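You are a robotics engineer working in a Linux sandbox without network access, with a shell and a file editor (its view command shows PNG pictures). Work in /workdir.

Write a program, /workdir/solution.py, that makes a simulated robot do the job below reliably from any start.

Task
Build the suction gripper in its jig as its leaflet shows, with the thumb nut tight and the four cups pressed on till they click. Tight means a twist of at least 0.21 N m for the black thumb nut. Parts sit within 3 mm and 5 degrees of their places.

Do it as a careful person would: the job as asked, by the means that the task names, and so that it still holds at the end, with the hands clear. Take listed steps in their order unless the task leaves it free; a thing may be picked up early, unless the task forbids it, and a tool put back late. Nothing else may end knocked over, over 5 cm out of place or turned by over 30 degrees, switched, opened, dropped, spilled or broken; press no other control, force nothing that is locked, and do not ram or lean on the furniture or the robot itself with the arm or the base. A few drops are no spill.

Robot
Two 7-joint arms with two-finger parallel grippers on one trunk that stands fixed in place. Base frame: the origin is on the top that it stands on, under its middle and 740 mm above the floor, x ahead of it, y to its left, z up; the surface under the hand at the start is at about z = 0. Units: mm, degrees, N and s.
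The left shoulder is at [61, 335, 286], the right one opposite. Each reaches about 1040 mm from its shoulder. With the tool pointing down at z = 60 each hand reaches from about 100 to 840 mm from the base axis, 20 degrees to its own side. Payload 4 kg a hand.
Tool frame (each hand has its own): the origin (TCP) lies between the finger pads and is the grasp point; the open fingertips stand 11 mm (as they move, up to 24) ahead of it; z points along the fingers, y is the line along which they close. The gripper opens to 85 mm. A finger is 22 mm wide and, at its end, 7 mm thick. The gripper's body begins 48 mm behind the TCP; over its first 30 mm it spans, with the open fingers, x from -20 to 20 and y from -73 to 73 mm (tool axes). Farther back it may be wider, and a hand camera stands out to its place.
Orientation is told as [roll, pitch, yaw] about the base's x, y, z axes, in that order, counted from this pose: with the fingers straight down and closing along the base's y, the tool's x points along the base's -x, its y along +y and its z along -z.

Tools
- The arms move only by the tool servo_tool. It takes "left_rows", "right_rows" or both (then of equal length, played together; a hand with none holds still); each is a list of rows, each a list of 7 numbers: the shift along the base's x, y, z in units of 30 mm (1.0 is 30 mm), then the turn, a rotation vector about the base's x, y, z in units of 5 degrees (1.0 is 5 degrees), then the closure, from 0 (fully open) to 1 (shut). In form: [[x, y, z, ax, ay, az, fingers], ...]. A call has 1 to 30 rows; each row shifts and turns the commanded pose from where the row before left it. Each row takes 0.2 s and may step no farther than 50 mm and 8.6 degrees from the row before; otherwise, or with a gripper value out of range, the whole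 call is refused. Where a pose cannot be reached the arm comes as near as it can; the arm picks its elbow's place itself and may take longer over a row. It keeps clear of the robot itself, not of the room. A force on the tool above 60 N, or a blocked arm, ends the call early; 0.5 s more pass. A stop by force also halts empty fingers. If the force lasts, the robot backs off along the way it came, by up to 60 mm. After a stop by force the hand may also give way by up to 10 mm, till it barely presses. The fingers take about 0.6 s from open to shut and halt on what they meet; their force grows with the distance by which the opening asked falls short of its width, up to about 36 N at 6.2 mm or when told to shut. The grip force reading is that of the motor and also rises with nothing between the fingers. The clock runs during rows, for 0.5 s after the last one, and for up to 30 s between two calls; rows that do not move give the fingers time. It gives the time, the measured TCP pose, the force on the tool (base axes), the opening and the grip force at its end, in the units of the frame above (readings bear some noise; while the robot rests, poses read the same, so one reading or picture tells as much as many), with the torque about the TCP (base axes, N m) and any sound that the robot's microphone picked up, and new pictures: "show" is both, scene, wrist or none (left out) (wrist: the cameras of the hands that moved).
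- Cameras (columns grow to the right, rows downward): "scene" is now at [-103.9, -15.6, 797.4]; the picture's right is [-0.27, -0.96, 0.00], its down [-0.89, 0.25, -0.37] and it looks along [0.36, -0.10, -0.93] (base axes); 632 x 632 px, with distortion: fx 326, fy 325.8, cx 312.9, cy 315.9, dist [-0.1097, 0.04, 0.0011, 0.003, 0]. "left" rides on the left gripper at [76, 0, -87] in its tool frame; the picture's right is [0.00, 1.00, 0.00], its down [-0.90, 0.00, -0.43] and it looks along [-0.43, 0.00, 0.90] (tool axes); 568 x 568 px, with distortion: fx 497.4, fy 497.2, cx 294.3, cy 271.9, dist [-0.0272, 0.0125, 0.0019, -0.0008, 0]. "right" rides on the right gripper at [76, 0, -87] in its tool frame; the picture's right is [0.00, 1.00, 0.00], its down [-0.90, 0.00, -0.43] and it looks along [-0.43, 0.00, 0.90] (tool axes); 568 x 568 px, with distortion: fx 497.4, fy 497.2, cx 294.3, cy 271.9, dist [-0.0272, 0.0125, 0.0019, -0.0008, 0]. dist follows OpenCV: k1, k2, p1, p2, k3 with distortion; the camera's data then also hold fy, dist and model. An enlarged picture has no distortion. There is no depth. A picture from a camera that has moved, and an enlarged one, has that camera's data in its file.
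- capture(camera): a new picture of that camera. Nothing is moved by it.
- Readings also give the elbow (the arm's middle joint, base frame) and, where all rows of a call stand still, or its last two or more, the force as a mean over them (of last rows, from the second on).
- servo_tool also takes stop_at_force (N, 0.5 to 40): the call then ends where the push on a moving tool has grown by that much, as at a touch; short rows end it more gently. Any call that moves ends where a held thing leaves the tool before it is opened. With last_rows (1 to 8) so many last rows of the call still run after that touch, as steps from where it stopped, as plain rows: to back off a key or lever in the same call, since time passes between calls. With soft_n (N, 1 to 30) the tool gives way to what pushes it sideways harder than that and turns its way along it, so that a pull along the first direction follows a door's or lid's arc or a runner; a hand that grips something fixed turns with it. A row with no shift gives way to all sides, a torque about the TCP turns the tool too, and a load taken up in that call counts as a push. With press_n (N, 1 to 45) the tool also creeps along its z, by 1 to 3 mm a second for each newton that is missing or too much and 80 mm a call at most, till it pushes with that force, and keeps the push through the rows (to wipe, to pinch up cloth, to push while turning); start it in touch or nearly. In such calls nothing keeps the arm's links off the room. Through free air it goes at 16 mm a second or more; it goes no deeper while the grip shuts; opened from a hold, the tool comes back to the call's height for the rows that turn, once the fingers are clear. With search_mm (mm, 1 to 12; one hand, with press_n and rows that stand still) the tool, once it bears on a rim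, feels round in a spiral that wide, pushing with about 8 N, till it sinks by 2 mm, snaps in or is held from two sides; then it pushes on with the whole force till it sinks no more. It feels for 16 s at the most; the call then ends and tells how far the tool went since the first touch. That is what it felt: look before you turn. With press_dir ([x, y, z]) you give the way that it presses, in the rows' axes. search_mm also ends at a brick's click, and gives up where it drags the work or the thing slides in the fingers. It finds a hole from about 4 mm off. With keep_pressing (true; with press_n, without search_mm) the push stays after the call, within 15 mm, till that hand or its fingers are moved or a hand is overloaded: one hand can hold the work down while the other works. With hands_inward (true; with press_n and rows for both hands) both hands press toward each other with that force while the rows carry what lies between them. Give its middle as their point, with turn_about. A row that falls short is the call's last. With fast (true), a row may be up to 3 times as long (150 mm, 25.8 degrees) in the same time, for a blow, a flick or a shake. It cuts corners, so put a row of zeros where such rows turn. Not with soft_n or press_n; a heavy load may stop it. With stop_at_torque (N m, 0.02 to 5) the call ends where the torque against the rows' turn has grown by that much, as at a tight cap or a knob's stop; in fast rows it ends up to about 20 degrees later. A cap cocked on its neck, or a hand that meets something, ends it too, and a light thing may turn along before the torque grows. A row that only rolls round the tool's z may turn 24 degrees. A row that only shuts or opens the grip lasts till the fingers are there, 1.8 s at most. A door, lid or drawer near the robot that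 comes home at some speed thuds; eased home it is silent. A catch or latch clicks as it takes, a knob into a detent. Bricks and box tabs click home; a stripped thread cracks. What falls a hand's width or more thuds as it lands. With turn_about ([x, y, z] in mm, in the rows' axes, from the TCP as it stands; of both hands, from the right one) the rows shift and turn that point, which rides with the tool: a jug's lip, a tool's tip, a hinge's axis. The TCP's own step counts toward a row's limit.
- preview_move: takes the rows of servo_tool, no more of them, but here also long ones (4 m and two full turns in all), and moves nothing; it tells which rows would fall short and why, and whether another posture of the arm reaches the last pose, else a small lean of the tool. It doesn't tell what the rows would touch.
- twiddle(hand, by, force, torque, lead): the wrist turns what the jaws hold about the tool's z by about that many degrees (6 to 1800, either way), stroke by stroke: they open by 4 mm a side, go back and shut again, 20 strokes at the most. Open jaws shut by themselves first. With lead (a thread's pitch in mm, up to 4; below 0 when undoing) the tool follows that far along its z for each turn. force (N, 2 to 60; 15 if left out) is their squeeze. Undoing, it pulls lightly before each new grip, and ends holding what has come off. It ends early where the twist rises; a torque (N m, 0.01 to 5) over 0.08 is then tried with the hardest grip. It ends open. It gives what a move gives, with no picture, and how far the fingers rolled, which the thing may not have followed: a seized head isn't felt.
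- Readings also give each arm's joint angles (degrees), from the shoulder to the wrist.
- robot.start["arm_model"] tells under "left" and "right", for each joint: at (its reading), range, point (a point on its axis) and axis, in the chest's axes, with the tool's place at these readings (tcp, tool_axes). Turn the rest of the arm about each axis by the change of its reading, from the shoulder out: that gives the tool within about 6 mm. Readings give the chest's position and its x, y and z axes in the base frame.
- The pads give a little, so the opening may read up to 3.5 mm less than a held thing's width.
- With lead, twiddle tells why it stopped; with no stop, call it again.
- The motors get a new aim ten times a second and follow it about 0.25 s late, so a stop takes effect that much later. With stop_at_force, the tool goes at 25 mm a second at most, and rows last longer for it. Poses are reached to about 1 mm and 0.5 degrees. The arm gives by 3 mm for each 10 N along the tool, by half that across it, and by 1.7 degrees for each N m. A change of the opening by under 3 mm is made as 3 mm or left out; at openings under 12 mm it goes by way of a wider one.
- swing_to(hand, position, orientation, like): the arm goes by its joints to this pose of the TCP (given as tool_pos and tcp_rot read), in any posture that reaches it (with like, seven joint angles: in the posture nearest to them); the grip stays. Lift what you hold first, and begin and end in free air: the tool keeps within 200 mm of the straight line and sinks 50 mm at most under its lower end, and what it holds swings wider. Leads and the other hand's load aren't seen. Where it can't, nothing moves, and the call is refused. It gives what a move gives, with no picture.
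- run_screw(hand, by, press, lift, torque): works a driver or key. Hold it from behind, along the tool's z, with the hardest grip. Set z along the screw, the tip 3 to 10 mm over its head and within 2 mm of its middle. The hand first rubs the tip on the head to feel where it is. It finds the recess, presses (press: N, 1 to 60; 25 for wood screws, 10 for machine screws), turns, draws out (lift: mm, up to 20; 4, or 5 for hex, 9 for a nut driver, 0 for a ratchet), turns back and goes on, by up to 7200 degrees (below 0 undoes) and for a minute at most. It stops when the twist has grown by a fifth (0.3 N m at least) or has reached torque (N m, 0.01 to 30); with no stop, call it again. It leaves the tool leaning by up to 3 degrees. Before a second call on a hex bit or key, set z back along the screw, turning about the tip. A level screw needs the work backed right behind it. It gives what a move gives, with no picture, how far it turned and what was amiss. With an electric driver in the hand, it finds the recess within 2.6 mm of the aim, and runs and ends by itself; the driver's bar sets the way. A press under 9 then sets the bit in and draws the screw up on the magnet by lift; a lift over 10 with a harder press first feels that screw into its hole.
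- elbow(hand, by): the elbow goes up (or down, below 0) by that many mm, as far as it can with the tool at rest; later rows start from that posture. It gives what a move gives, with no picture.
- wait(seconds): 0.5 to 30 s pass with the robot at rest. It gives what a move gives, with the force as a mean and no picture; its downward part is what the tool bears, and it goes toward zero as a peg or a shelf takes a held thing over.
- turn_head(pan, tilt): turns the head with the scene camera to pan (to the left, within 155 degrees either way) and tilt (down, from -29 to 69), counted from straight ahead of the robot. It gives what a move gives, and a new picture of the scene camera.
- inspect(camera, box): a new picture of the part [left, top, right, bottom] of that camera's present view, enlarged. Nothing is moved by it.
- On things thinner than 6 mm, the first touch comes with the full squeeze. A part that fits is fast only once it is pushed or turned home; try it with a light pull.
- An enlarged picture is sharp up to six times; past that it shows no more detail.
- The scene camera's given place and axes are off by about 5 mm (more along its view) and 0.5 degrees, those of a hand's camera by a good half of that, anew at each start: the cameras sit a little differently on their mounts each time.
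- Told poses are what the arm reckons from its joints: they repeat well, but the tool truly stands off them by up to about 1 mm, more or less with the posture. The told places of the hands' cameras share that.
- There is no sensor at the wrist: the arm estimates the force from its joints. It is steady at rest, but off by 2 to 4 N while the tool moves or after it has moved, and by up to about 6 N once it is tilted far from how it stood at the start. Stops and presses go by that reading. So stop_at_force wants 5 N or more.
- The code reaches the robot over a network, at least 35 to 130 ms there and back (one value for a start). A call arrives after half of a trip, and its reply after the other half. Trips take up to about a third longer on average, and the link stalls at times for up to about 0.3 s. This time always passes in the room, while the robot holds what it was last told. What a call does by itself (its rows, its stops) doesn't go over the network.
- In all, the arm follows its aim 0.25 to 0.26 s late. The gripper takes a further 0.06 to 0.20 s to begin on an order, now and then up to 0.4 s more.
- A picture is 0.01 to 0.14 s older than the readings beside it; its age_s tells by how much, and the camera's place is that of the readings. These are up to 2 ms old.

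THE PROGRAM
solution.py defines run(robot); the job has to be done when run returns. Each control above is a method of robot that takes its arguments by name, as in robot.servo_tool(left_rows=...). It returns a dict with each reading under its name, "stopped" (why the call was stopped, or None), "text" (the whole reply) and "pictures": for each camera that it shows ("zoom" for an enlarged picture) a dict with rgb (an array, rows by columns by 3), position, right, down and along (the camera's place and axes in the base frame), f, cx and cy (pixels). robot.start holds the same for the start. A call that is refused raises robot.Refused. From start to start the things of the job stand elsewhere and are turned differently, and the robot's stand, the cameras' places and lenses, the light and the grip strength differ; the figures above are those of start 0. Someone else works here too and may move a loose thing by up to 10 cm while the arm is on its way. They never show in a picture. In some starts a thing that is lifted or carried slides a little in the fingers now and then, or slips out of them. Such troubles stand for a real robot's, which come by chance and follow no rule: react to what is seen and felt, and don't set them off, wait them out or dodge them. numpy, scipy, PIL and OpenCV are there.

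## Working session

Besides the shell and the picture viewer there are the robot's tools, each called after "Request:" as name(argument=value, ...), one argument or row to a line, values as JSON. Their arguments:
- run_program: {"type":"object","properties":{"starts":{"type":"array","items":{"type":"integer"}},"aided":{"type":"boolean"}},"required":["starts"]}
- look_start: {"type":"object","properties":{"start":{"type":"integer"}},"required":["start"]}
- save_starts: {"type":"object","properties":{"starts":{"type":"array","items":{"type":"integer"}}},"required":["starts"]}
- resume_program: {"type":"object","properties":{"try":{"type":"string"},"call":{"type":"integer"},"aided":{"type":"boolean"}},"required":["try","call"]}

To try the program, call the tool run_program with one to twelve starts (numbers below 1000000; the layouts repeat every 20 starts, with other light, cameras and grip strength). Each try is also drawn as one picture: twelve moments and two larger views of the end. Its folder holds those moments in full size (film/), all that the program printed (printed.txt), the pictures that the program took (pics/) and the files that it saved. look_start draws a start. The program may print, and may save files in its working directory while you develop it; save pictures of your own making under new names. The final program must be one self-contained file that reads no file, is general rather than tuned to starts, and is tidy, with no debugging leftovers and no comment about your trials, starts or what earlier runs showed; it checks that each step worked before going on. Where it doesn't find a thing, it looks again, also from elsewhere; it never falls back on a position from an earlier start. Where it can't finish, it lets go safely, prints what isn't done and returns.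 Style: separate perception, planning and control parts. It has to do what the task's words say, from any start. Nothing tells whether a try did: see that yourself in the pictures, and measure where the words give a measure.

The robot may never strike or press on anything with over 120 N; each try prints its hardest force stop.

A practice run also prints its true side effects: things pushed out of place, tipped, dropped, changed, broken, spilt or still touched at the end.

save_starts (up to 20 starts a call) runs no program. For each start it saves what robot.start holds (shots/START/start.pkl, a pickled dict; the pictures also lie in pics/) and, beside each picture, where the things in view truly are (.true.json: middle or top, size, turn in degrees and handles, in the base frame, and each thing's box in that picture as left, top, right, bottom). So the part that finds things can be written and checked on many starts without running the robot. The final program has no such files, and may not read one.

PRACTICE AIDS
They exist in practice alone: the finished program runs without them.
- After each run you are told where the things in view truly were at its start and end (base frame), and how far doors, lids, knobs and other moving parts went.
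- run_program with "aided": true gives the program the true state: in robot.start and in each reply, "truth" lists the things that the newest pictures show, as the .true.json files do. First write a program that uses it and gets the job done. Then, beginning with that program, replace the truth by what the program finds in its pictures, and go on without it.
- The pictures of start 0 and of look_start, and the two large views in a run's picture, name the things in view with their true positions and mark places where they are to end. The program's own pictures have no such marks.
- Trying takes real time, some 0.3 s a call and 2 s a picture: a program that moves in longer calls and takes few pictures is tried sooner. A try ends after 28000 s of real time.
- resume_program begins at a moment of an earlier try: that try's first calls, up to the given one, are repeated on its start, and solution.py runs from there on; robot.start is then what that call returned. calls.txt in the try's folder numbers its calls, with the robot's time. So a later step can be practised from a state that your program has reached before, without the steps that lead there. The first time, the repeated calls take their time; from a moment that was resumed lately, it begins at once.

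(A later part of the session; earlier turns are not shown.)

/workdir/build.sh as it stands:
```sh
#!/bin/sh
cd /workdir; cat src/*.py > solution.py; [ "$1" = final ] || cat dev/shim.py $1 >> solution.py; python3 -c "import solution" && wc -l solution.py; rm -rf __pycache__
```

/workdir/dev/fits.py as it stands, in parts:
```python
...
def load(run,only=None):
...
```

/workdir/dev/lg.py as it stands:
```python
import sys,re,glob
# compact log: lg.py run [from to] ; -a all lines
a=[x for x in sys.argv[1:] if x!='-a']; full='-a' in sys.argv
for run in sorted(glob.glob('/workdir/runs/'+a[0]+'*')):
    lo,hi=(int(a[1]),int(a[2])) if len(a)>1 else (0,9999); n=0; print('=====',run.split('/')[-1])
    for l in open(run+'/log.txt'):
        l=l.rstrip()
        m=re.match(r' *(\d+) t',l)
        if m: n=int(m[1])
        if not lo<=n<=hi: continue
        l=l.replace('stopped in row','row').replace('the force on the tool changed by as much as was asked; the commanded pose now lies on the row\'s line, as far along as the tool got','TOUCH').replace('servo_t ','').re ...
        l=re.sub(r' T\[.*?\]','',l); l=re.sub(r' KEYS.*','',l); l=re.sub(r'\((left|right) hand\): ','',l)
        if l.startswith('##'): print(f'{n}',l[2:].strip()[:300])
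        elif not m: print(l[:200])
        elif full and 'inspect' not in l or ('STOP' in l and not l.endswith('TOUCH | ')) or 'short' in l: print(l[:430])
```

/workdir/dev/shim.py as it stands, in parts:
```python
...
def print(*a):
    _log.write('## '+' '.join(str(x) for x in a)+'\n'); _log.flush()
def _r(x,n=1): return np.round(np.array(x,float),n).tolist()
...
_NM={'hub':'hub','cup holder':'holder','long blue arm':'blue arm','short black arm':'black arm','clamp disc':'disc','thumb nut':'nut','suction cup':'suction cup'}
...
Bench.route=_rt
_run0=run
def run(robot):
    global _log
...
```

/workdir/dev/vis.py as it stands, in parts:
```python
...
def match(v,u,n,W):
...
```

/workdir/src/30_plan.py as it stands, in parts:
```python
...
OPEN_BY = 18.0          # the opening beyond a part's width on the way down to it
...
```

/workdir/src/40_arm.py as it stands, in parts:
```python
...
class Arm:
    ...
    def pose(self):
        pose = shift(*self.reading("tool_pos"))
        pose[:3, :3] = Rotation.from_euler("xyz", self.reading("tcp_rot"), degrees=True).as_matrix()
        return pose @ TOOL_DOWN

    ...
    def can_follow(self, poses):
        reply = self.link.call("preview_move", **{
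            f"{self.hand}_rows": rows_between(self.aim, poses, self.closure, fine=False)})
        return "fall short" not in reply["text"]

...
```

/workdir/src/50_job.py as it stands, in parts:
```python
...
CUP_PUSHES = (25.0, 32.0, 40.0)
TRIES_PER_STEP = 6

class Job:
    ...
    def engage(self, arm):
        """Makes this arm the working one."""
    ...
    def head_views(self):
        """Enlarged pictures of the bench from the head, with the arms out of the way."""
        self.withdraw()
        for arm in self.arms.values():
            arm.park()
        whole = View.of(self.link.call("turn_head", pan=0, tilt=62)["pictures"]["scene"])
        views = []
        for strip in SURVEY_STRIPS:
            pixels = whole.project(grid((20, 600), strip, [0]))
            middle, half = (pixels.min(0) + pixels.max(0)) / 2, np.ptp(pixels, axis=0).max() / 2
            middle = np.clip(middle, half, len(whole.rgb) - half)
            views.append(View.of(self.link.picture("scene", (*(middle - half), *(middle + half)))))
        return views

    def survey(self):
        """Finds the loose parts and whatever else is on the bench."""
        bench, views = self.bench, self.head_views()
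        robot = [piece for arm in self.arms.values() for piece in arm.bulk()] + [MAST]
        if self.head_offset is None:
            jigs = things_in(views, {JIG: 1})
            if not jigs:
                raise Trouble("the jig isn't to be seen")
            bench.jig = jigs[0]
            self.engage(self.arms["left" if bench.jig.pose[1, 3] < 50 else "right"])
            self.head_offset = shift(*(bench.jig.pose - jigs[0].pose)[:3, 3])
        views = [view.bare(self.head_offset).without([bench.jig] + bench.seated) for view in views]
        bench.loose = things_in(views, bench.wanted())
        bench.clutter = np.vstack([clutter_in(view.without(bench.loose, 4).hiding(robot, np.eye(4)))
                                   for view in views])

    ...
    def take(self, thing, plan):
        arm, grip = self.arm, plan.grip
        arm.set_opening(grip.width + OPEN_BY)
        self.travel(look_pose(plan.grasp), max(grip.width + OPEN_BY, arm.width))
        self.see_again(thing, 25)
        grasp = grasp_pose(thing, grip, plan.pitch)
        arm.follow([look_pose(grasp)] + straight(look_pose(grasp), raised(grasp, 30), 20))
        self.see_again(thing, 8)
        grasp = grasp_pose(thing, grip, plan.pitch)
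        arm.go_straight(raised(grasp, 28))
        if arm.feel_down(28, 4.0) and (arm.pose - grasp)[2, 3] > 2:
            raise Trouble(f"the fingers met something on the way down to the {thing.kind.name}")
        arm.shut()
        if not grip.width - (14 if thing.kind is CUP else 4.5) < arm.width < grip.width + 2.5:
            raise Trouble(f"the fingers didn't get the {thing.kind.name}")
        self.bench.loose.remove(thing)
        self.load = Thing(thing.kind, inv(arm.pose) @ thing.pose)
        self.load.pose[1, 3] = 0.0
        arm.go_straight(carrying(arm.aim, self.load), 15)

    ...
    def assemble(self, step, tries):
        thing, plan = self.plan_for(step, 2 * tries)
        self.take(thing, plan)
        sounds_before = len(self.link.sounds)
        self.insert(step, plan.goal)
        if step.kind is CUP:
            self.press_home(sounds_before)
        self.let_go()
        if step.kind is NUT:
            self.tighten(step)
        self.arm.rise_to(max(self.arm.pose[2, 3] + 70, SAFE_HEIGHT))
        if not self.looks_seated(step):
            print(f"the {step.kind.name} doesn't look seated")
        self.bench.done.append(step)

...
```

```bash
cd /workdir && cat > dev/sm.py <<'EOF'
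import sys,re,glob
# one line a part: sm.py RUN ; only odd things
for run in sorted(glob.glob('/workdir/runs/'+sys.argv[1]+'*'),key=lambda r:int(r.split('start')[-1])):
    print('=====',run.split('/')[-1]); n=0; out=[]; 
    for l in open(run+'/log.txt'):
        l=l.rstrip(); m=re.match(r' *(\d+) t',l)
        if m:
            n=int(m[1])
            s=re.search(r'STOP=(.*?) \| (.*?)( KEYS|$)',l)
            if s and ('left the tool' in l or 'above' in s[1] or 'blocked' in s[1] or ('heard' in l and 'snap' not in l)): print(n,'STOP',s[1][:90],'|',re.findall(r'heard: [a-z ]*',l))
            if 'fall short' in l: print(n,l[:170])
            continue
        l=l[3:] if l.startswith('##') else l
        l=l.replace(', ',',')
        if l.strip().startswith('fit'):
            m=re.match(r' *fit (.*) d\[(.*)\] r\[(.*)\] s(.*)',l); last=(m[1],[float(x) for x in m[2].split(',')],[float(x) for x in m[3].split(',')],float(m[4])); continue
        if l.startswith('TAKE'):
            if not l.endswith(' 0'): print(n,l)
            take=l[5:]; continue
        if l.startswith('SURVEY'):
            if 'MISSING' in l or '-s' in sys.argv: print(n,l[:420])
            continue
        if l.startswith('HELD'):
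            v=[float(x) for x in re.findall(r'-?\d+\.\d+',l)]
            if v[0]<.45 or max(map(abs,v[1:7]))>1.6 or (len(v)>8 and max(map(abs,v[8:11]))>1.6): print(n,l)
            continue
        if l.startswith('GAP'):
            g=float(l.split()[1])
            if g>1.8 and not('nut' in take and 4<g<9.3): print(n,l,take)
            continue
        if "look seated" in l: print(n,l,last); continue
        print(n,l[:200])
EOF
python3 dev/sm.py 017
```

```text
===== 017_start0
43 HELD cup holder s0.79 moved[-0.2,-0.1,-0.1] [-0.0,0.0,-0.0] tilt 0.0 TRUE d[1.8,-0.4,0.2] tilt 0
60 HELD cup holder s0.80 moved[-0.4,-0.0,-0.0] [0.0,0.0,0.0] tilt 0.1 TRUE d[1.8,0.4,-0.4] tilt 0
62 GAP 5.1 cup holder [288.0,-235.0,23.0] left 105 0
63 SEARCH GAP [0.0,0.2,-0.2]
95 HELD cup holder s0.79 moved[-0.6,-0.1,-0.1] [-0.0,0.0,0.0] tilt 0.2 TRUE d[1.8,0.1,-0.1] tilt 0
97 GAP 5.4 cup holder [487.0,-50.0,23.0] left 120 0
98 SEARCH GAP [-1.1,1.1,-0.4]
133 GAP 6.3 short black arm [450.0,29.0,7.0] left 0.0 0
134 SEARCH GAP [0.8,-0.7,-0.6]
156 TAKE thumb nut [237.0,-345.0,7.0] left 105 -10
209 GAP 5.0 suction cup [209.0,-77.0,15.0] left 165 0
210 SEARCH GAP [0.1,1.0,0.1]
224 suction cup: the right hand's camera doesn't make out the jig
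238 suction cup: the right hand's camera doesn't make out the jig
252 suction cup: the right hand's camera doesn't make out the jig
266 suction cup: the right hand's camera doesn't make out the jig
280 suction cup: the right hand's camera doesn't make out the jig
294 suction cup: the right hand's camera doesn't make out the jig
294 giving up on the suction cup; not done: suction cup,suction cup
298 cpu 30
===== 017_start1
43 HELD cup holder s0.71 moved[-0.3,0.5,-0.0] [0.0,0.0,0.0] tilt 0.2 TRUE d[1.7,-0.3,-0.3] tilt 0
62 GAP 4.7 cup holder [437.0,-64.0,23.0] left 135 0
63 SEARCH GAP [-0.8,0.3,-0.6]
85 TAKE cup holder [300.0,-348.0,23.0] left 105 -10
143 HELD short black arm s0.87 moved[1.6,0.3,-1.9] [0.0,0.4,-0.2] tilt 0.2 TRUE d[-0.6,0.1,1.8] tilt 0
147 GAP 6.6 short black arm [218.0,91.0,7.0] right 0.0 0
148 SEARCH GAP [1.5,-0.0,-0.2]
184 HELD thumb nut s0.74 moved[-1.4,0.2,0.8] [0.0,2.5,-0.0] tilt 2.6 TRUE d[1.0,-0.4,-1.0] tilt 1
188 GAP 12.8 thumb nut [109.0,-84.0,7.0] left 90 0
189 SEARCH GAP [-0.6,1.0,5.0]
210 HELD suction cup s0.52 moved[-0.8,0.1,-0.1] [-0.0,0.0,-0.0] tilt 0.1 TRUE d[1.9,0.4,-1.0] tilt 1
230 GAP 5.0 suction cup [368.0,-184.0,15.0] left 120 0
231 SEARCH GAP [0.1,0.9,-0.3]
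281 cpu 26
===== 017_start2
46 TIGHT route 0.0
46 cup holder: the left arm has no clear way
84 GAP 5.6 cup holder [332.0,-190.0,23.0] left 120 0
85 SEARCH GAP [-0.6,0.3,-0.6]
102 GAP 5.4 cup holder [426.0,-9.0,23.0] left 165 0
103 SEARCH GAP [-1.8,0.9,-0.5]
194 thumb nut: the thumb nut isn't where it was
214 HELD thumb nut s0.80 moved[-2.0,0.2,1.5] [0.0,2.8,0.0] tilt 2.8 TRUE d[2.0,-0.4,-1.3] tilt 0
216 HELD thumb nut s0.78 moved[-0.0,0.1,0.0] [-0.0,0.0,0.0] tilt 0.1 TRUE d[1.8,0.0,-1.2] tilt 3
218 GAP 12.9 thumb nut [317.0,-312.0,7.0] right 180 0
219 SEARCH GAP [-1.4,-0.3,5.7]
232 TAKE suction cup [100.0,-242.0,15.0] left 240 20
282 HELD suction cup s0.42 moved[-1.9,-0.2,-0.2] [0.0,0.0,0.0] tilt 0.1 TRUE d[0.9,0.0,-1.4] tilt 1
300 HELD suction cup s0.43 moved[-0.0,0.2,-0.1] [0.0,-0.0,-0.0] tilt 0.3 TRUE d[0.2,-0.4,-0.9] tilt 1
310 cpu 27
===== 017_start3
41 STOP stopped in row 7 (left hand): the held thing left the tool; the commanded pose is now the  | []
41 cup holder: the left arm stopped: stopped in row 7 (left hand): the held thing left the tool; the commanded pose is now the measured one
49 SURVEY [(' cup',117,-239,0.87),(' cup',389,70,0.79),(' cup',441,-50,0.77),(' cup',427,-349,0.71),('lder',189,-131,0.73),('lder',291,-166,0.7),('lder',459,-98,0.66),(' arm',277,309,0.65),(' arm',342,164,0.79),(' nut',281,-250,0.86),('disc',207,217,0.85)] MISSING
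79 HELD cup holder s0.77 moved[-0.6,-0.1,-0.1] [0.0,0.0,-0.0] tilt 0.1 TRUE d[2.0,-0.0,-0.5] tilt 0
81 GAP 5.3 cup holder [291.0,-166.0,23.0] left 90 0
82 SEARCH GAP [-0.6,1.4,-0.5]
94 STOP stopped in row 5 (left hand): the held thing left the tool; the commanded pose is now the  | []
94 cup holder: the left arm stopped: stopped in row 5 (left hand): the held thing left the tool; the commanded pose is now the measured one
102 SURVEY [(' cup',117,-239,0.87),(' cup',389,70,0.79),(' cup',441,-50,0.77),(' cup',427,-349,0.71),('lder',454,-101,0.67),(' arm',277,309,0.65),(' arm',342,164,0.79),(' nut',281,-250,0.86),('disc',207,217,0.85)] MISSING
120 cup holder: no cup holder is in sight and in reach
127 SURVEY [(' cup',117,-239,0.87),(' cup',389,70,0.79),(' cup',441,-50,0.77),(' cup',427,-349,0.71),(' arm',277,309,0.65),(' arm',342,164,0.78),(' nut',281,-250,0.86),('disc',207,217,0.85)] MISSING
127 cup holder: no cup holder is in sight and in reach
133 SURVEY [(' cup',117,-239,0.87),(' cup',389,70,0.79),(' cup',441,-50,0.77),(' cup',427,-349,0.71),(' arm',277,309,0.65),(' arm',342,164,0.79),(' nut',281,-250,0.86),('disc',207,217,0.85)] MISSING
133 cup holder: no cup holder is in sight and in reach
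139 SURVEY [(' cup',117,-239,0.87),(' cup',389,70,0.79),(' cup',441,-50,0.77),(' cup',427,-349,0.71),(' arm',277,309,0.65),(' arm',342,164,0.78),(' nut',281,-250,0.86),('disc',207,217,0.85)] MISSING
139 cup holder: no cup holder is in sight and in reach
145 SURVEY [(' cup',117,-239,0.87),(' cup',389,70,0.79),(' cup',441,-50,0.77),(' cup',427,-349,0.71),(' arm',277,309,0.65),(' arm',342,164,0.78),(' nut',281,-250,0.86),('disc',207,217,0.85)] MISSING
145 cup holder: no cup holder is in sight and in reach
151 SURVEY [(' cup',117,-239,0.87),(' cup',389,70,0.79),(' cup',441,-50,0.77),(' cup',427,-349,0.71),(' arm',277,309,0.65),(' arm',342,164,0.79),(' nut',281,-250,0.86),('disc',207,217,0.85)] MISSING
151 cup holder: no cup holder is in sight and in reach
151 giving up on the cup holder; not done: cup holder,long blue arm,short black arm,clamp disc,thumb nut,suction cup,suction cup,suction cup,suction cup
154 cpu 30
```

```bash
cd /workdir && python3 dev/lg.py 017_start3 20 122 -a | grep -v "fit \|SURVEY" | cut -c1-170 | sed -n '1,200p' | grep -n "" | sed 's/^[0-9]*://' | awk 'NR<24 || (NR>62 && NR<74)'
```

```text
===== 017_start3
 20 t43 n3 d[-0.5,-0.2,-2.1] l  p[239.2,103.0,60.8] r[-0.1,-0.1,82.6] F[0.6,3.5,0.1] w60.3 j-15,26
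 21 t45 n9 d[0.0,0.0,-28.0] l sf p[239.5,102.6,33.0] r[-0.1,-0.1,82.6] F[-1.0,2.4,0.4] w60.3 j-10,24
 22 t47 n3 d[0.0,0.0,0.0] l  p[239.7,102.5,33.2] r[-0.1,-0.1,82.6] F[-1.1,2.4,0.3] w42.2 j-10,24
 23 t49 n8 d[0.0,0.0,89.0] l  p[239.3,102.4,122.3] r[-0.2,-0.1,82.6] F[-0.4,2.6,-3.5] w42.2 j-22,33
 24 t51 n7 d[80.8,-151.0,-0.2] l  p[320.7,-48.8,121.3] r[0.0,-0.2,89.9] F[-0.6,0.9,-1.1] w42.2 j-18,23
 25 t53 n7 d[-0.1,-0.0,-65.0] l  p[320.8,-48.2,56.4] r[0.0,-0.2,89.9] F[-1.8,2.2,-2.0] w42.2 j-16,20
26 HELD hub s0.73 moved[-0.5,-0.1,-0.1] [0.0,0.0,0.2] tilt 0.1 TRUE d[1.5,-0.1,-0.2] tilt 0
 27 t55 n3 d[-0.5,-0.2,0.3] l  p[320.4,-48.4,57.2] r[0.0,-0.2,90.4] F[-1.3,2.5,-2.8] w42.2 j-16,20
 28 t58 n10 d[0.0,0.0,-16.0] l sf p[320.1,-49.1,43.4] r[0.0,-0.2,90.4] F[-1.8,1.7,-1.3] w42.2 j-15,19 STOP=row 10 TOUCH | 
28 GAP -0.1
 29 t59 n3 d[0.0,0.0,0.0] l  p[320.1,-49.1,43.1] r[0.0,-0.1,90.4] F[-1.7,1.9,0.2] w52.5 j-15,19
 30 t62 n8 d[0.0,0.0,76.6] l  p[320.1,-49.0,120.1] r[0.0,-0.1,90.4] F[0.1,0.2,-2.6] w52.5 j-18,22
 32 t62 preview every row is in reach
32 TAKE cup holder [140.0,-69.0,23.0] left 105 0
 33 t64 n7 d[-180.2,-20.2,5.1] l  p[139.8,-69.4,125.6] r[-0.1,0.0,105.0] F[-1.8,1.2,-1.1] w38.5 j-16,-14
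 35 t67 n7 d[0.1,0.2,-60.1] l  p[140.0,-69.1,64.8] r[-0.1,-0.1,105.0] F[-0.5,1.4,1.6] w38.5 j-13,-16
 37 t68 n3 d[-0.4,0.2,-1.9] l  p[140.1,-68.3,63.1] r[-0.1,0.0,105.0] F[-1.1,1.0,0.9] w38.5 j-13,-16
 38 t71 n9 d[0.0,0.0,-28.0] l sf p[140.0,-68.8,35.1] r[-0.1,-0.1,105.0] F[-1.1,-0.5,-0.2] w38.5 j-12,-18
 39 t73 n3 d[0.0,0.0,0.0] l  p[139.9,-68.8,35.0] r[-0.1,-0.1,105.0] F[-1.1,-0.5,-0.2] w20.0 j-12,-18
 40 t75 n8 d[0.0,0.0,87.9] l  p[139.4,-68.5,123.5] r[-0.1,-0.1,105.0] F[-1.1,0.9,-1.0] w20.0 j-16,-14
 41 t76 n7 d[180.5,85.3,-0.1] l  p[320.6,17.3,122.9] r[0.2,0.0,135.1] F[-0.1,-1.0,0.0] w0.0 j-8,-10 STOP=row 7 the held thing left the tool; the commanded pose is now the
41 cup holder: the left arm stopped: row 7 the held thing left the tool; the commanded pose is now the measured one
 83 t161 n3 d[0.0,0.0,0.0] l  p[319.6,-114.8,45.3] r[0.0,0.2,88.7] F[-1.1,0.7,-0.1] w29.6 j-16,18
 84 t163 n7 d[0.0,0.0,74.8] l  p[316.9,-112.6,115.1] r[0.0,-0.3,89.7] F[0.6,-0.1,-1.9] w29.6 j-18,19
 86 t163 preview every row is in reach
86 TAKE cup holder [459.0,-98.0,23.0] left 135 0
 87 t166 n9 d[142.2,14.2,10.0] l  p[460.0,-99.0,124.9] r[0.1,0.0,135.3] F[-1.4,0.8,0.0] w37.7 j-6,-6
 89 t169 n7 d[-1.7,1.0,-59.9] l  p[457.5,-98.5,64.6] r[0.1,0.0,135.2] F[-0.6,1.2,0.8] w37.7 j-6,-6
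 91 t170 n3 d[-0.1,0.5,-1.8] l  p[457.7,-97.7,62.8] r[0.1,0.0,135.2] F[-0.2,0.7,1.2] w37.7 j-6,-6
 92 t173 n9 d[0.0,0.0,-28.0] l sf p[457.7,-98.0,35.4] r[0.1,0.0,135.2] F[-1.3,0.9,0.1] w37.7 j-6,-6
 93 t174 n3 d[0.0,0.0,0.0] l  p[457.7,-98.1,35.4] r[0.1,0.0,134.9] F[-0.6,1.6,-0.3] w20.0 j-6,-6
 94 t176 n8 d[0.0,0.0,88.4] l  p[457.6,-98.3,94.9] r[0.1,0.1,134.9] F[-1.7,3.6,-3.2] w0.0 j-6,-6 STOP=row 5 the held thing left the tool; the commanded pose is now the me
94 cup holder: the left arm stopped: row 5 the held thing left the tool; the commanded pose is now the measured one
```

View /workdir/runs/017_start3/film.png

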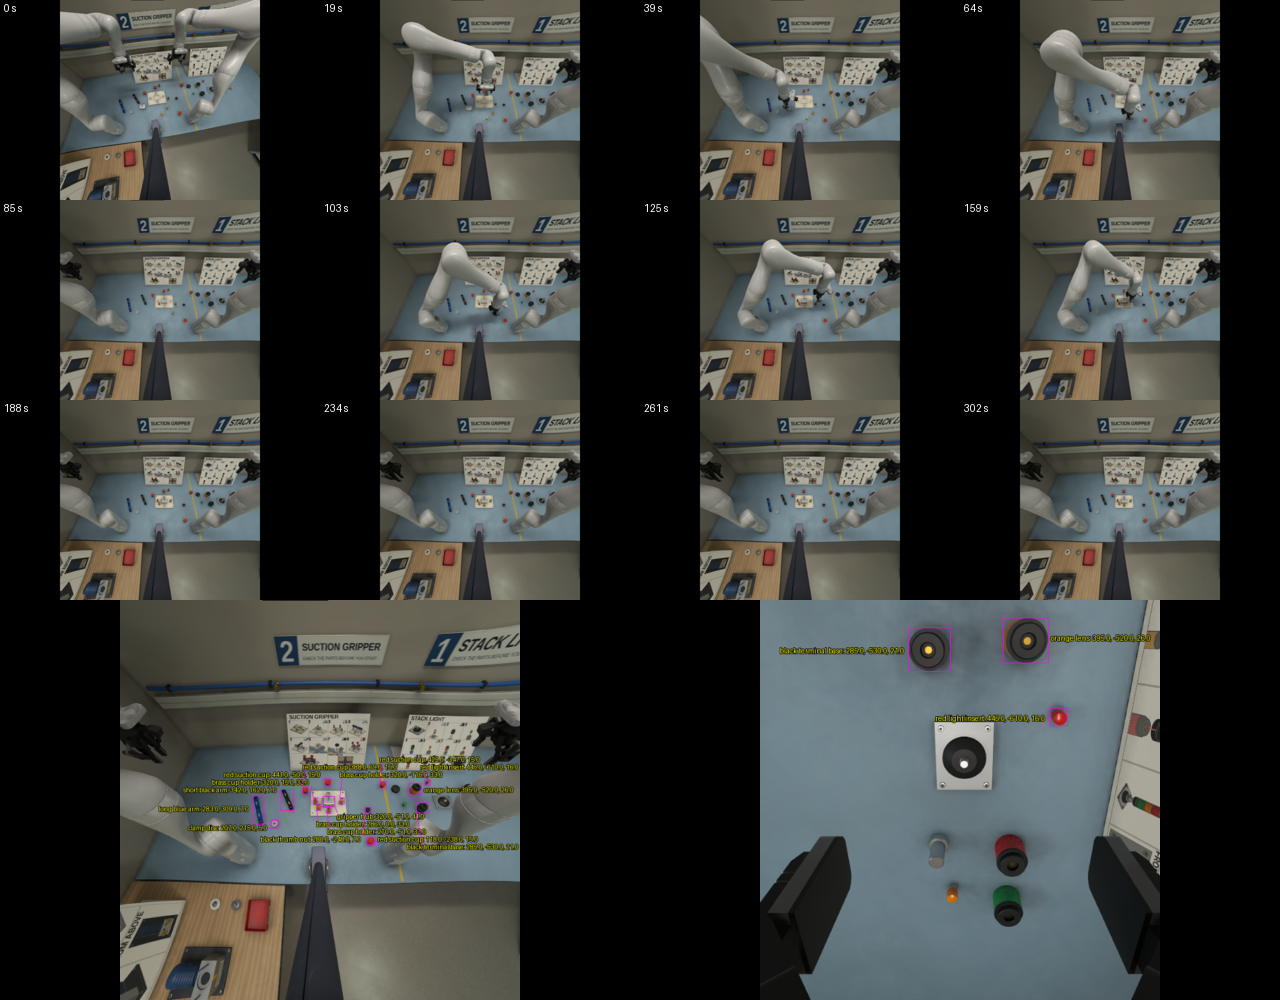

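```bash
cd /workdir && python3 dev/lg.py 017_start2 38 48 -a | grep -v "fit " | cut -c1-170; for s in 0 1 3; do python3 dev/lg.py 017_start$s 14 112 -a | grep -A12 "HELD cup holder" | grep -v "preview\|TAKE\|n3 d.0.0,0.0,0.0\|SURV" | cut -c1-130 | head -22; echo; done
```

```text
===== 017_start2
 38 t77 n3 d[-0.3,-0.7,0.4] r  p[320.3,-51.2,56.5] r[0.1,0.5,-89.8] F[0.7,1.6,-2.4] w42.0 j-26,16
 39 t80 n10 d[0.0,0.0,-16.0] r sf p[320.1,-50.8,42.7] r[0.1,0.4,-89.7] F[-0.1,-0.3,-0.1] w42.0 j-25,15 STOP=row 10 TOUCH | 
39 GAP -0.3
 40 t81 n3 d[0.0,0.0,0.0] r  p[320.1,-50.7,42.7] r[0.1,0.4,-89.7] F[-0.3,0.2,-0.4] w52.4 j-25,15
 41 t84 n8 d[0.0,0.0,77.3] r  p[320.4,-50.5,120.4] r[0.1,0.4,-89.8] F[0.4,0.1,-2.8] w52.4 j-33,22
 43 t86 n5 d[0.3,0.5,70.4] r  p[320.4,-49.9,190.9] r[-0.1,0.2,-111.2] F[0.3,0.3,-2.0] w52.4 j-31,9
 44 t89 n16 d[9.7,-529.7,180.3] r  p[329.4,-579.7,370.8] r[0.1,0.2,-90.0] F[-0.7,1.5,-0.6] w52.4 j11,135
 45 t94 n19 d[-9.8,-630.7,-180.6] l  p[320.0,-51.1,190.5] r[0.1,0.0,-0.7] F[0.1,0.0,-4.6] w85.1 j-40,105
 46 t94 preview every row is in reach
46 TAKE cup holder [192.0,-304.0,23.0] left 105 0
46 TIGHT route 0.0
46 cup holder: the left arm has no clear way
 47 t96 n3 d[0.0,0.0,0.0] l  p[320.0,-50.8,190.4] r[0.1,0.0,-0.6] F[0.0,0.1,-4.7] w38.4 j-40,105
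 48 t97 n5 d[0.2,0.3,-0.1] l  p[320.9,-50.5,190.7] r[0.2,0.0,19.8] F[0.3,0.0,-3.3] w38.4 j-35,87
43 HELD cup holder s0.79 moved[-0.2,-0.1,-0.1] [-0.0,0.0,-0.0] tilt 0.0 TRUE d[1.8,-0.4,0.2] tilt 0
 44 t80 n3 d[-0.1,-0.5,-0.1] l  p[319.6,-33.6,60.0] r[-0.1,0.0,119.8] F[-0.4,1.2,-0.2] w19.5 j-11,-4
 45 t82 n10 d[0.0,0.0,-17.0] l sf p[319.0,-32.9,44.9] r[-0.1,0.0,119.7] F[0.2,0.5,1.7] w19.5 j-10,-4 STOP=row 10 TOUCH | 
45 GAP -0.7
 47 t86 n8 d[0.0,0.0,75.1] l  p[319.0,-32.4,120.1] r[-0.1,0.0,119.8] F[0.9,0.7,-0.1] w29.4 j-12,-2
48 fit cup holder d[-0.07,-0.31,-0.16] r[-0.4,-0.1,0.0] s0.78
 50 t88 n8 d[-31.0,-201.5,5.1] l  p[288.1,-234.3,125.3] r[0.1,0.0,105.1] F[0.2,0.3,0.7] w37.8 j-15,0
 52 t91 n7 d[-0.5,0.1,-60.0] l  p[287.9,-234.2,65.2] r[0.1,-0.1,104.6] F[-1.5,0.6,1.2] w37.8 j-14,-1
 54 t92 n3 d[0.2,0.3,-2.0] l  p[287.7,-234.3,63.5] r[0.1,-0.1,104.6] F[-0.5,0.9,0.9] w37.8 j-14,-1
 55 t94 n9 d[0.0,0.0,-28.0] l sf p[287.5,-233.5,35.0] r[0.1,-0.1,104.6] F[-1.4,-0.6,0.8] w37.8 j-14,-1
--
60 HELD cup holder s0.80 moved[-0.4,-0.0,-0.0] [0.0,0.0,0.0] tilt 0.1 TRUE d[1.8,0.4,-0.4] tilt 0
 61 t103 n3 d[-0.1,-0.3,-0.0] l  p[319.3,-164.9,59.9] r[0.0,-0.1,120.1] F[0.0,0.1,-0.1] w19.8 j-11,-10
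 62 t105 n10 d[0.0,0.0,-17.0] l sf p[319.0,-164.6,50.7] r[0.0,-0.1,120.1] F[0.5,0.9,1.3] w19.8 j-11,-10 STOP=row 7 TOUCH | 
62 GAP 5.1
 63 t117 n5 d[0.0,0.0,0.0] l {'press_n': 15.0,'press_dir': [0.0,0.0,-1.0],'search_mm': 2.5} p[319.6,-164.9,45.4] r[0.0,-1.1,120.2]
63 SEARCH GAP [0.0,0.2,-0.2]
 65 t120 n7 d[0.0,0.0,74.6] l  p[319.8,-164.8,119.9] r[0.0,-1.0,120.2] F[0.3,0.1,0.0] w29.4 j-12,-9
66 fit cup holder d[0.21,0.05,-0.28] r[0.0,0.3,-0.0] s0.77
 68 t122 n5 d[34.6,-101.7,5.1] l  p[354.0,-267.3,124.5] r[0.0,-0.1,120.1] F[-0.5,1.5,0.9] w38.4 j-11,-8
 70 t125 n7 d[-0.1,0.1,-59.7] l  p[354.1,-266.5,65.4] r[0.1,-0.1,120.1] F[-0.1,1.6,0.9] w38.4 j-10,-8
--

43 HELD cup holder s0.71 moved[-0.3,0.5,-0.0] [0.0,0.0,0.0] tilt 0.2 TRUE d[1.7,-0.3,-0.3] tilt 0
 44 t82 n3 d[0.6,-0.5,-0.1] l  p[321.1,15.9,59.6] r[0.2,0.0,120.2] F[1.9,-1.3,-2.2] w20.1 j-4,6
 45 t85 n10 d[0.0,0.0,-17.0] l sf p[320.3,16.3,45.1] r[0.2,-0.3,120.2] F[1.9,0.9,-0.3] w20.1 j-4,6 STOP=row 10 TOUCH | 
45 GAP -0.7
 47 t88 n7 d[0.0,0.0,74.9] l  p[320.3,16.2,120.6] r[0.2,-0.2,120.2] F[-1.0,1.2,-3.2] w29.6 j-5,7
48 fit cup holder d[0.0,0.5,-0.53] r[0.3,0.3,-0.0] s0.79
 50 t90 n6 d[116.4,-80.3,5.1] l  p[436.4,-64.0,125.3] r[0.2,-0.4,134.9] F[-0.9,-1.1,0.3] w37.6 j-1,-1
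 52 t92 n7 d[-1.6,-0.6,-60.0] l  p[435.1,-65.0,65.3] r[0.2,-0.3,134.9] F[-0.4,-2.3,-1.4] w37.6 j-1,-2
 54 t94 n3 d[0.1,0.3,-2.0] l  p[435.1,-64.2,63.6] r[0.2,-0.4,134.9] F[-0.5,-1.5,-1.7] w37.6 j-1,-2
 55 t96 n9 d[0.0,0.0,-28.0] l sf p[435.0,-64.5,35.3] r[0.2,-0.3,134.9] F[0.4,0.1,-1.7] w37.6 j-1,-2
--
60 HELD cup holder s0.77 moved[-0.6,0.2,-0.1] [-0.0,0.0,0.0] tilt 0.2 TRUE d[1.5,0.9,-0.1] tilt 0
 61 t105 n3 d[0.2,-0.1,0.0] l  p[320.3,-115.5,60.3] r[-0.2,-0.1,120.2] F[0.2,-2.0,-1.6] w20.1 j-3,-3
 62 t107 n10 d[0.0,0.0,-17.0] l sf p[319.9,-115.4,50.6] r[-0.2,-0.1,120.2] F[0.0,-2.6,-1.7] w20.1 j-3,-3 STOP=row 8 TOUCH | 
62 GAP 4.7
 63 t122 n5 d[0.0,0.0,0.0] l {'press_n': 15.0,'press_dir': [0.0,0.0,-1.0],'search_mm': 2.5} p[319.6,-115.5,45.3] r[-0.5,-0.7,120.9
63 SEARCH GAP [-0.8,0.3,-0.6]
 65 t125 n7 d[0.0,0.0,74.7] l  p[319.9,-115.5,120.1] r[-0.5,-0.6,120.9] F[-1.5,-0.5,-1.2] w30.0 j-4,-4
66 fit cup holder d[0.04,0.14,-0.64] r[-0.1,-0.1,-0.0] s0.82
 68 t128 n6 d[137.4,-58.7,5.1] l  p[456.7,-174.4,124.5] r[0.2,0.1,135.0] F[0.0,-1.1,-0.9] w38.0 j0,-7
 70 t130 n7 d[-2.1,-0.1,-59.7] l  p[454.8,-174.4,65.0] r[-0.1,-0.1,134.9] F[1.6,-1.4,0.2] w38.0 j0,-7
--

62 HELD cup holder s0.74 moved[-0.4,-0.2,-0.1] [0.0,0.0,-0.0] tilt 0.1 TRUE d[1.2,0.5,-0.5] tilt 0
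 63 t116 n3 d[0.1,-0.9,-0.0] l  p[320.2,15.7,61.3] r[0.0,0.1,120.1] F[0.7,2.0,-0.6] w20.0 j-8,2
 64 t118 n10 d[0.0,0.0,-17.0] l sf p[319.7,16.1,45.6] r[0.0,0.0,120.1] F[-1.4,2.8,0.5] w20.0 j-8,1 STOP=row 10 TOUCH | 
64 GAP -0.7
 66 t122 n7 d[0.0,0.0,74.4] l  p[319.6,15.9,120.3] r[0.0,0.0,120.1] F[-0.6,0.0,-1.1] w29.6 j-10,3
67 fit cup holder d[0.08,-0.27,-0.45] r[-0.5,-0.2,-0.0] s0.74
 69 t125 n7 d[-29.4,-181.2,5.1] l  p[290.4,-164.9,125.2] r[0.1,-0.2,89.8] F[-0.9,2.0,-0.1] w37.7 j-17,15
 71 t127 n7 d[-0.8,1.0,-60.0] l  p[289.8,-163.0,65.3] r[0.1,-0.2,89.9] F[-0.9,0.3,-0.5] w37.7 j-16,14
 73 t128 n3 d[0.3,-0.2,-2.0] l  p[289.7,-164.4,63.1] r[0.1,-0.2,89.9] F[-0.4,1.0,-0.1] w37.7 j-16,14
 74 t131 n9 d[0.0,0.0,-28.0] l sf p[289.3,-163.8,34.9] r[0.1,-0.3,89.9] F[-0.7,0.8,-0.4] w37.7 j-15,13
--
79 HELD cup holder s0.77 moved[-0.6,-0.1,-0.1] [0.0,0.0,-0.0] tilt 0.1 TRUE d[2.0,-0.0,-0.5] tilt 0
 80 t140 n3 d[-0.1,-0.8,-0.0] l  p[320.1,-115.3,60.0] r[0.1,-0.2,89.9] F[-0.2,2.3,-1.8] w20.0 j-16,18
 81 t142 n10 d[0.0,0.0,-17.0] l sf p[320.3,-115.1,51.0] r[0.1,-0.2,89.9] F[-0.2,0.6,-1.1] w20.0 j-16,18 STOP=row 8 TOUCH | 
81 GAP 5.3
 82 t159 n5 d[0.0,0.0,0.0] l {'press_n': 15.0,'press_dir': [0.0,0.0,-1.0],'search_mm': 2.5} p[319.5,-114.7,45.2] r[0.0,0.3,88.7] F
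82 SEARCH GAP [-0.6,1.4,-0.5]
 84 t163 n7 d[0.0,0.0,74.8] l  p[316.9,-112.6,115.1] r[0.0,-0.3,89.7] F[0.6,-0.1,-1.9] w29.6 j-18,19
85 fit cup holder d[-0.09,0.44,-0.14] r[0.0,-0.2,0.0] s0.82
 87 t166 n9 d[142.2,14.2,10.0] l  p[460.0,-99.0,124.9] r[0.1,0.0,135.3] F[-1.4,0.8,0.0] w37.7 j-6,-6
 89 t169 n7 d[-1.7,1.0,-59.9] l  p[457.5,-98.5,64.6] r[0.1,0.0,135.2] F[-0.6,1.2,0.8] w37.7 j-6,-6
```

```bash
cd /workdir && grep -h "search_mm" runs/017_start3/log.txt runs/017_start1/log.txt | cut -c170-620 | head -4; python3 - <<'EOF'
def sub(f,a,b):
    s=open(f).read(); assert s.count(a)==1,(f,a,s.count(a)); open(f,'w').write(s.replace(a,b))
open('dev/ed.py','w').write('''def sub(f,a,b):
    s=open(f).read(); assert s.count(a)==1,(f,a,s.count(a)); open(f,'w').write(s.replace(a,b))
def between(f,a,b,new):
    s=open(f).read(); assert s.count(a)==1,(f,a,s.count(a)); i=s.index(a); j=s.index(b,i+1) if b else len(s); open(f,'w').write(s[:i]+new+s[j:])
''')
sub('src/50_job.py','''            self.engage(self.arms["left" if bench.jig.pose[1, 3] < 50 else "right"])
''','''            for arm in self.arms.values():
                self.engage(arm)
''')
sub('src/50_job.py','max(grip.width + OPEN_BY, arm.width))','grip.width + OPEN_BY)')
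sub('dev/shim.py',"_run0=run\n","""_rc0=Job.recover
def _rc(self):
    k=self.load and self.load.kind; _rc0(self)
    if k and 'truth' in self.link.readings:
        T=self.link.robot.capture(camera=self.arm.hand)['truth']+self.link.robot.capture(camera='scene')['truth']; _n[0]+=2
        print('LANDED',{(t['name'][-6:],*map(round,t['centre']),'tilt',t['tilt']) for t in T if t['name'].endswith(_NM[k.name]) or t['tilt']>3 and 'leafl' not in t['name'] and t['centre'][1]>self.bench.jig.pose[1,3]-350},'tool',_r(self.arm.pose[:3,3],0),'jig',_r(self.bench.jig.pose[:2,3],0))
Job.recover=_rc
_run0=run
""")
sub('src/50_job.py','TRIES_PER_STEP = 6','TRIES_PER_STEP = 3')
EOF
./build.sh
```

```text
 j-16,18 T[-0.03, -0.12, -0.27] STOP=None | the left tool went since the first touch: [-0.4, 0.4, -0.1] KEYS {'the left tool went since the first touch': [-0.4, 0.4, -0.1]}
w19.8 j-3,-4 T[0.15, -0.37, 0.11] STOP=stopped in row 5 (left hand): it sank and bears again, or is held from two sides; the commanded pose is now the measured one | the left tool went since the first touch: [-0.3, -0.3, 0.0] KEYS {'the left tool went since the first touch': [-0.3, -0.3, 0.0], 'stopped in row 5 (left hand)': 'it sank and bears again, or is held from two sides; the commanded pose is now the measured one'}
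0 j-2,-53 T[-0.16, 0.07, 0.1] STOP=stopped in row 5 (right hand): it sank and bears again, or is held from two sides; the commanded pose is now the measured one | the right tool went since the first touch: [1.5, -0.1, -6.1] KEYS {'the right tool went since the first touch': [1.5, -0.1, -6.1], 'stopped in row 5 (right hand)': 'it sank and bears again, or is held from two sides; the commanded pose is now the measured one'}
.4 j-7,-1 T[-0.27, -0.17, 0.17] STOP=stopped in row 5 (left hand): it sank and bears again, or is held from two sides; the commanded pose is now the measured one | the left tool went since the first touch: [-0.8, 1.6, -7.8] KEYS {'the left tool went since the first touch': [-0.8, 1.6, -7.8], 'stopped in row 5 (left hand)': 'it sank and bears again, or is held from two sides; the commanded pose is now the measured one'}
1558 solution.py
```

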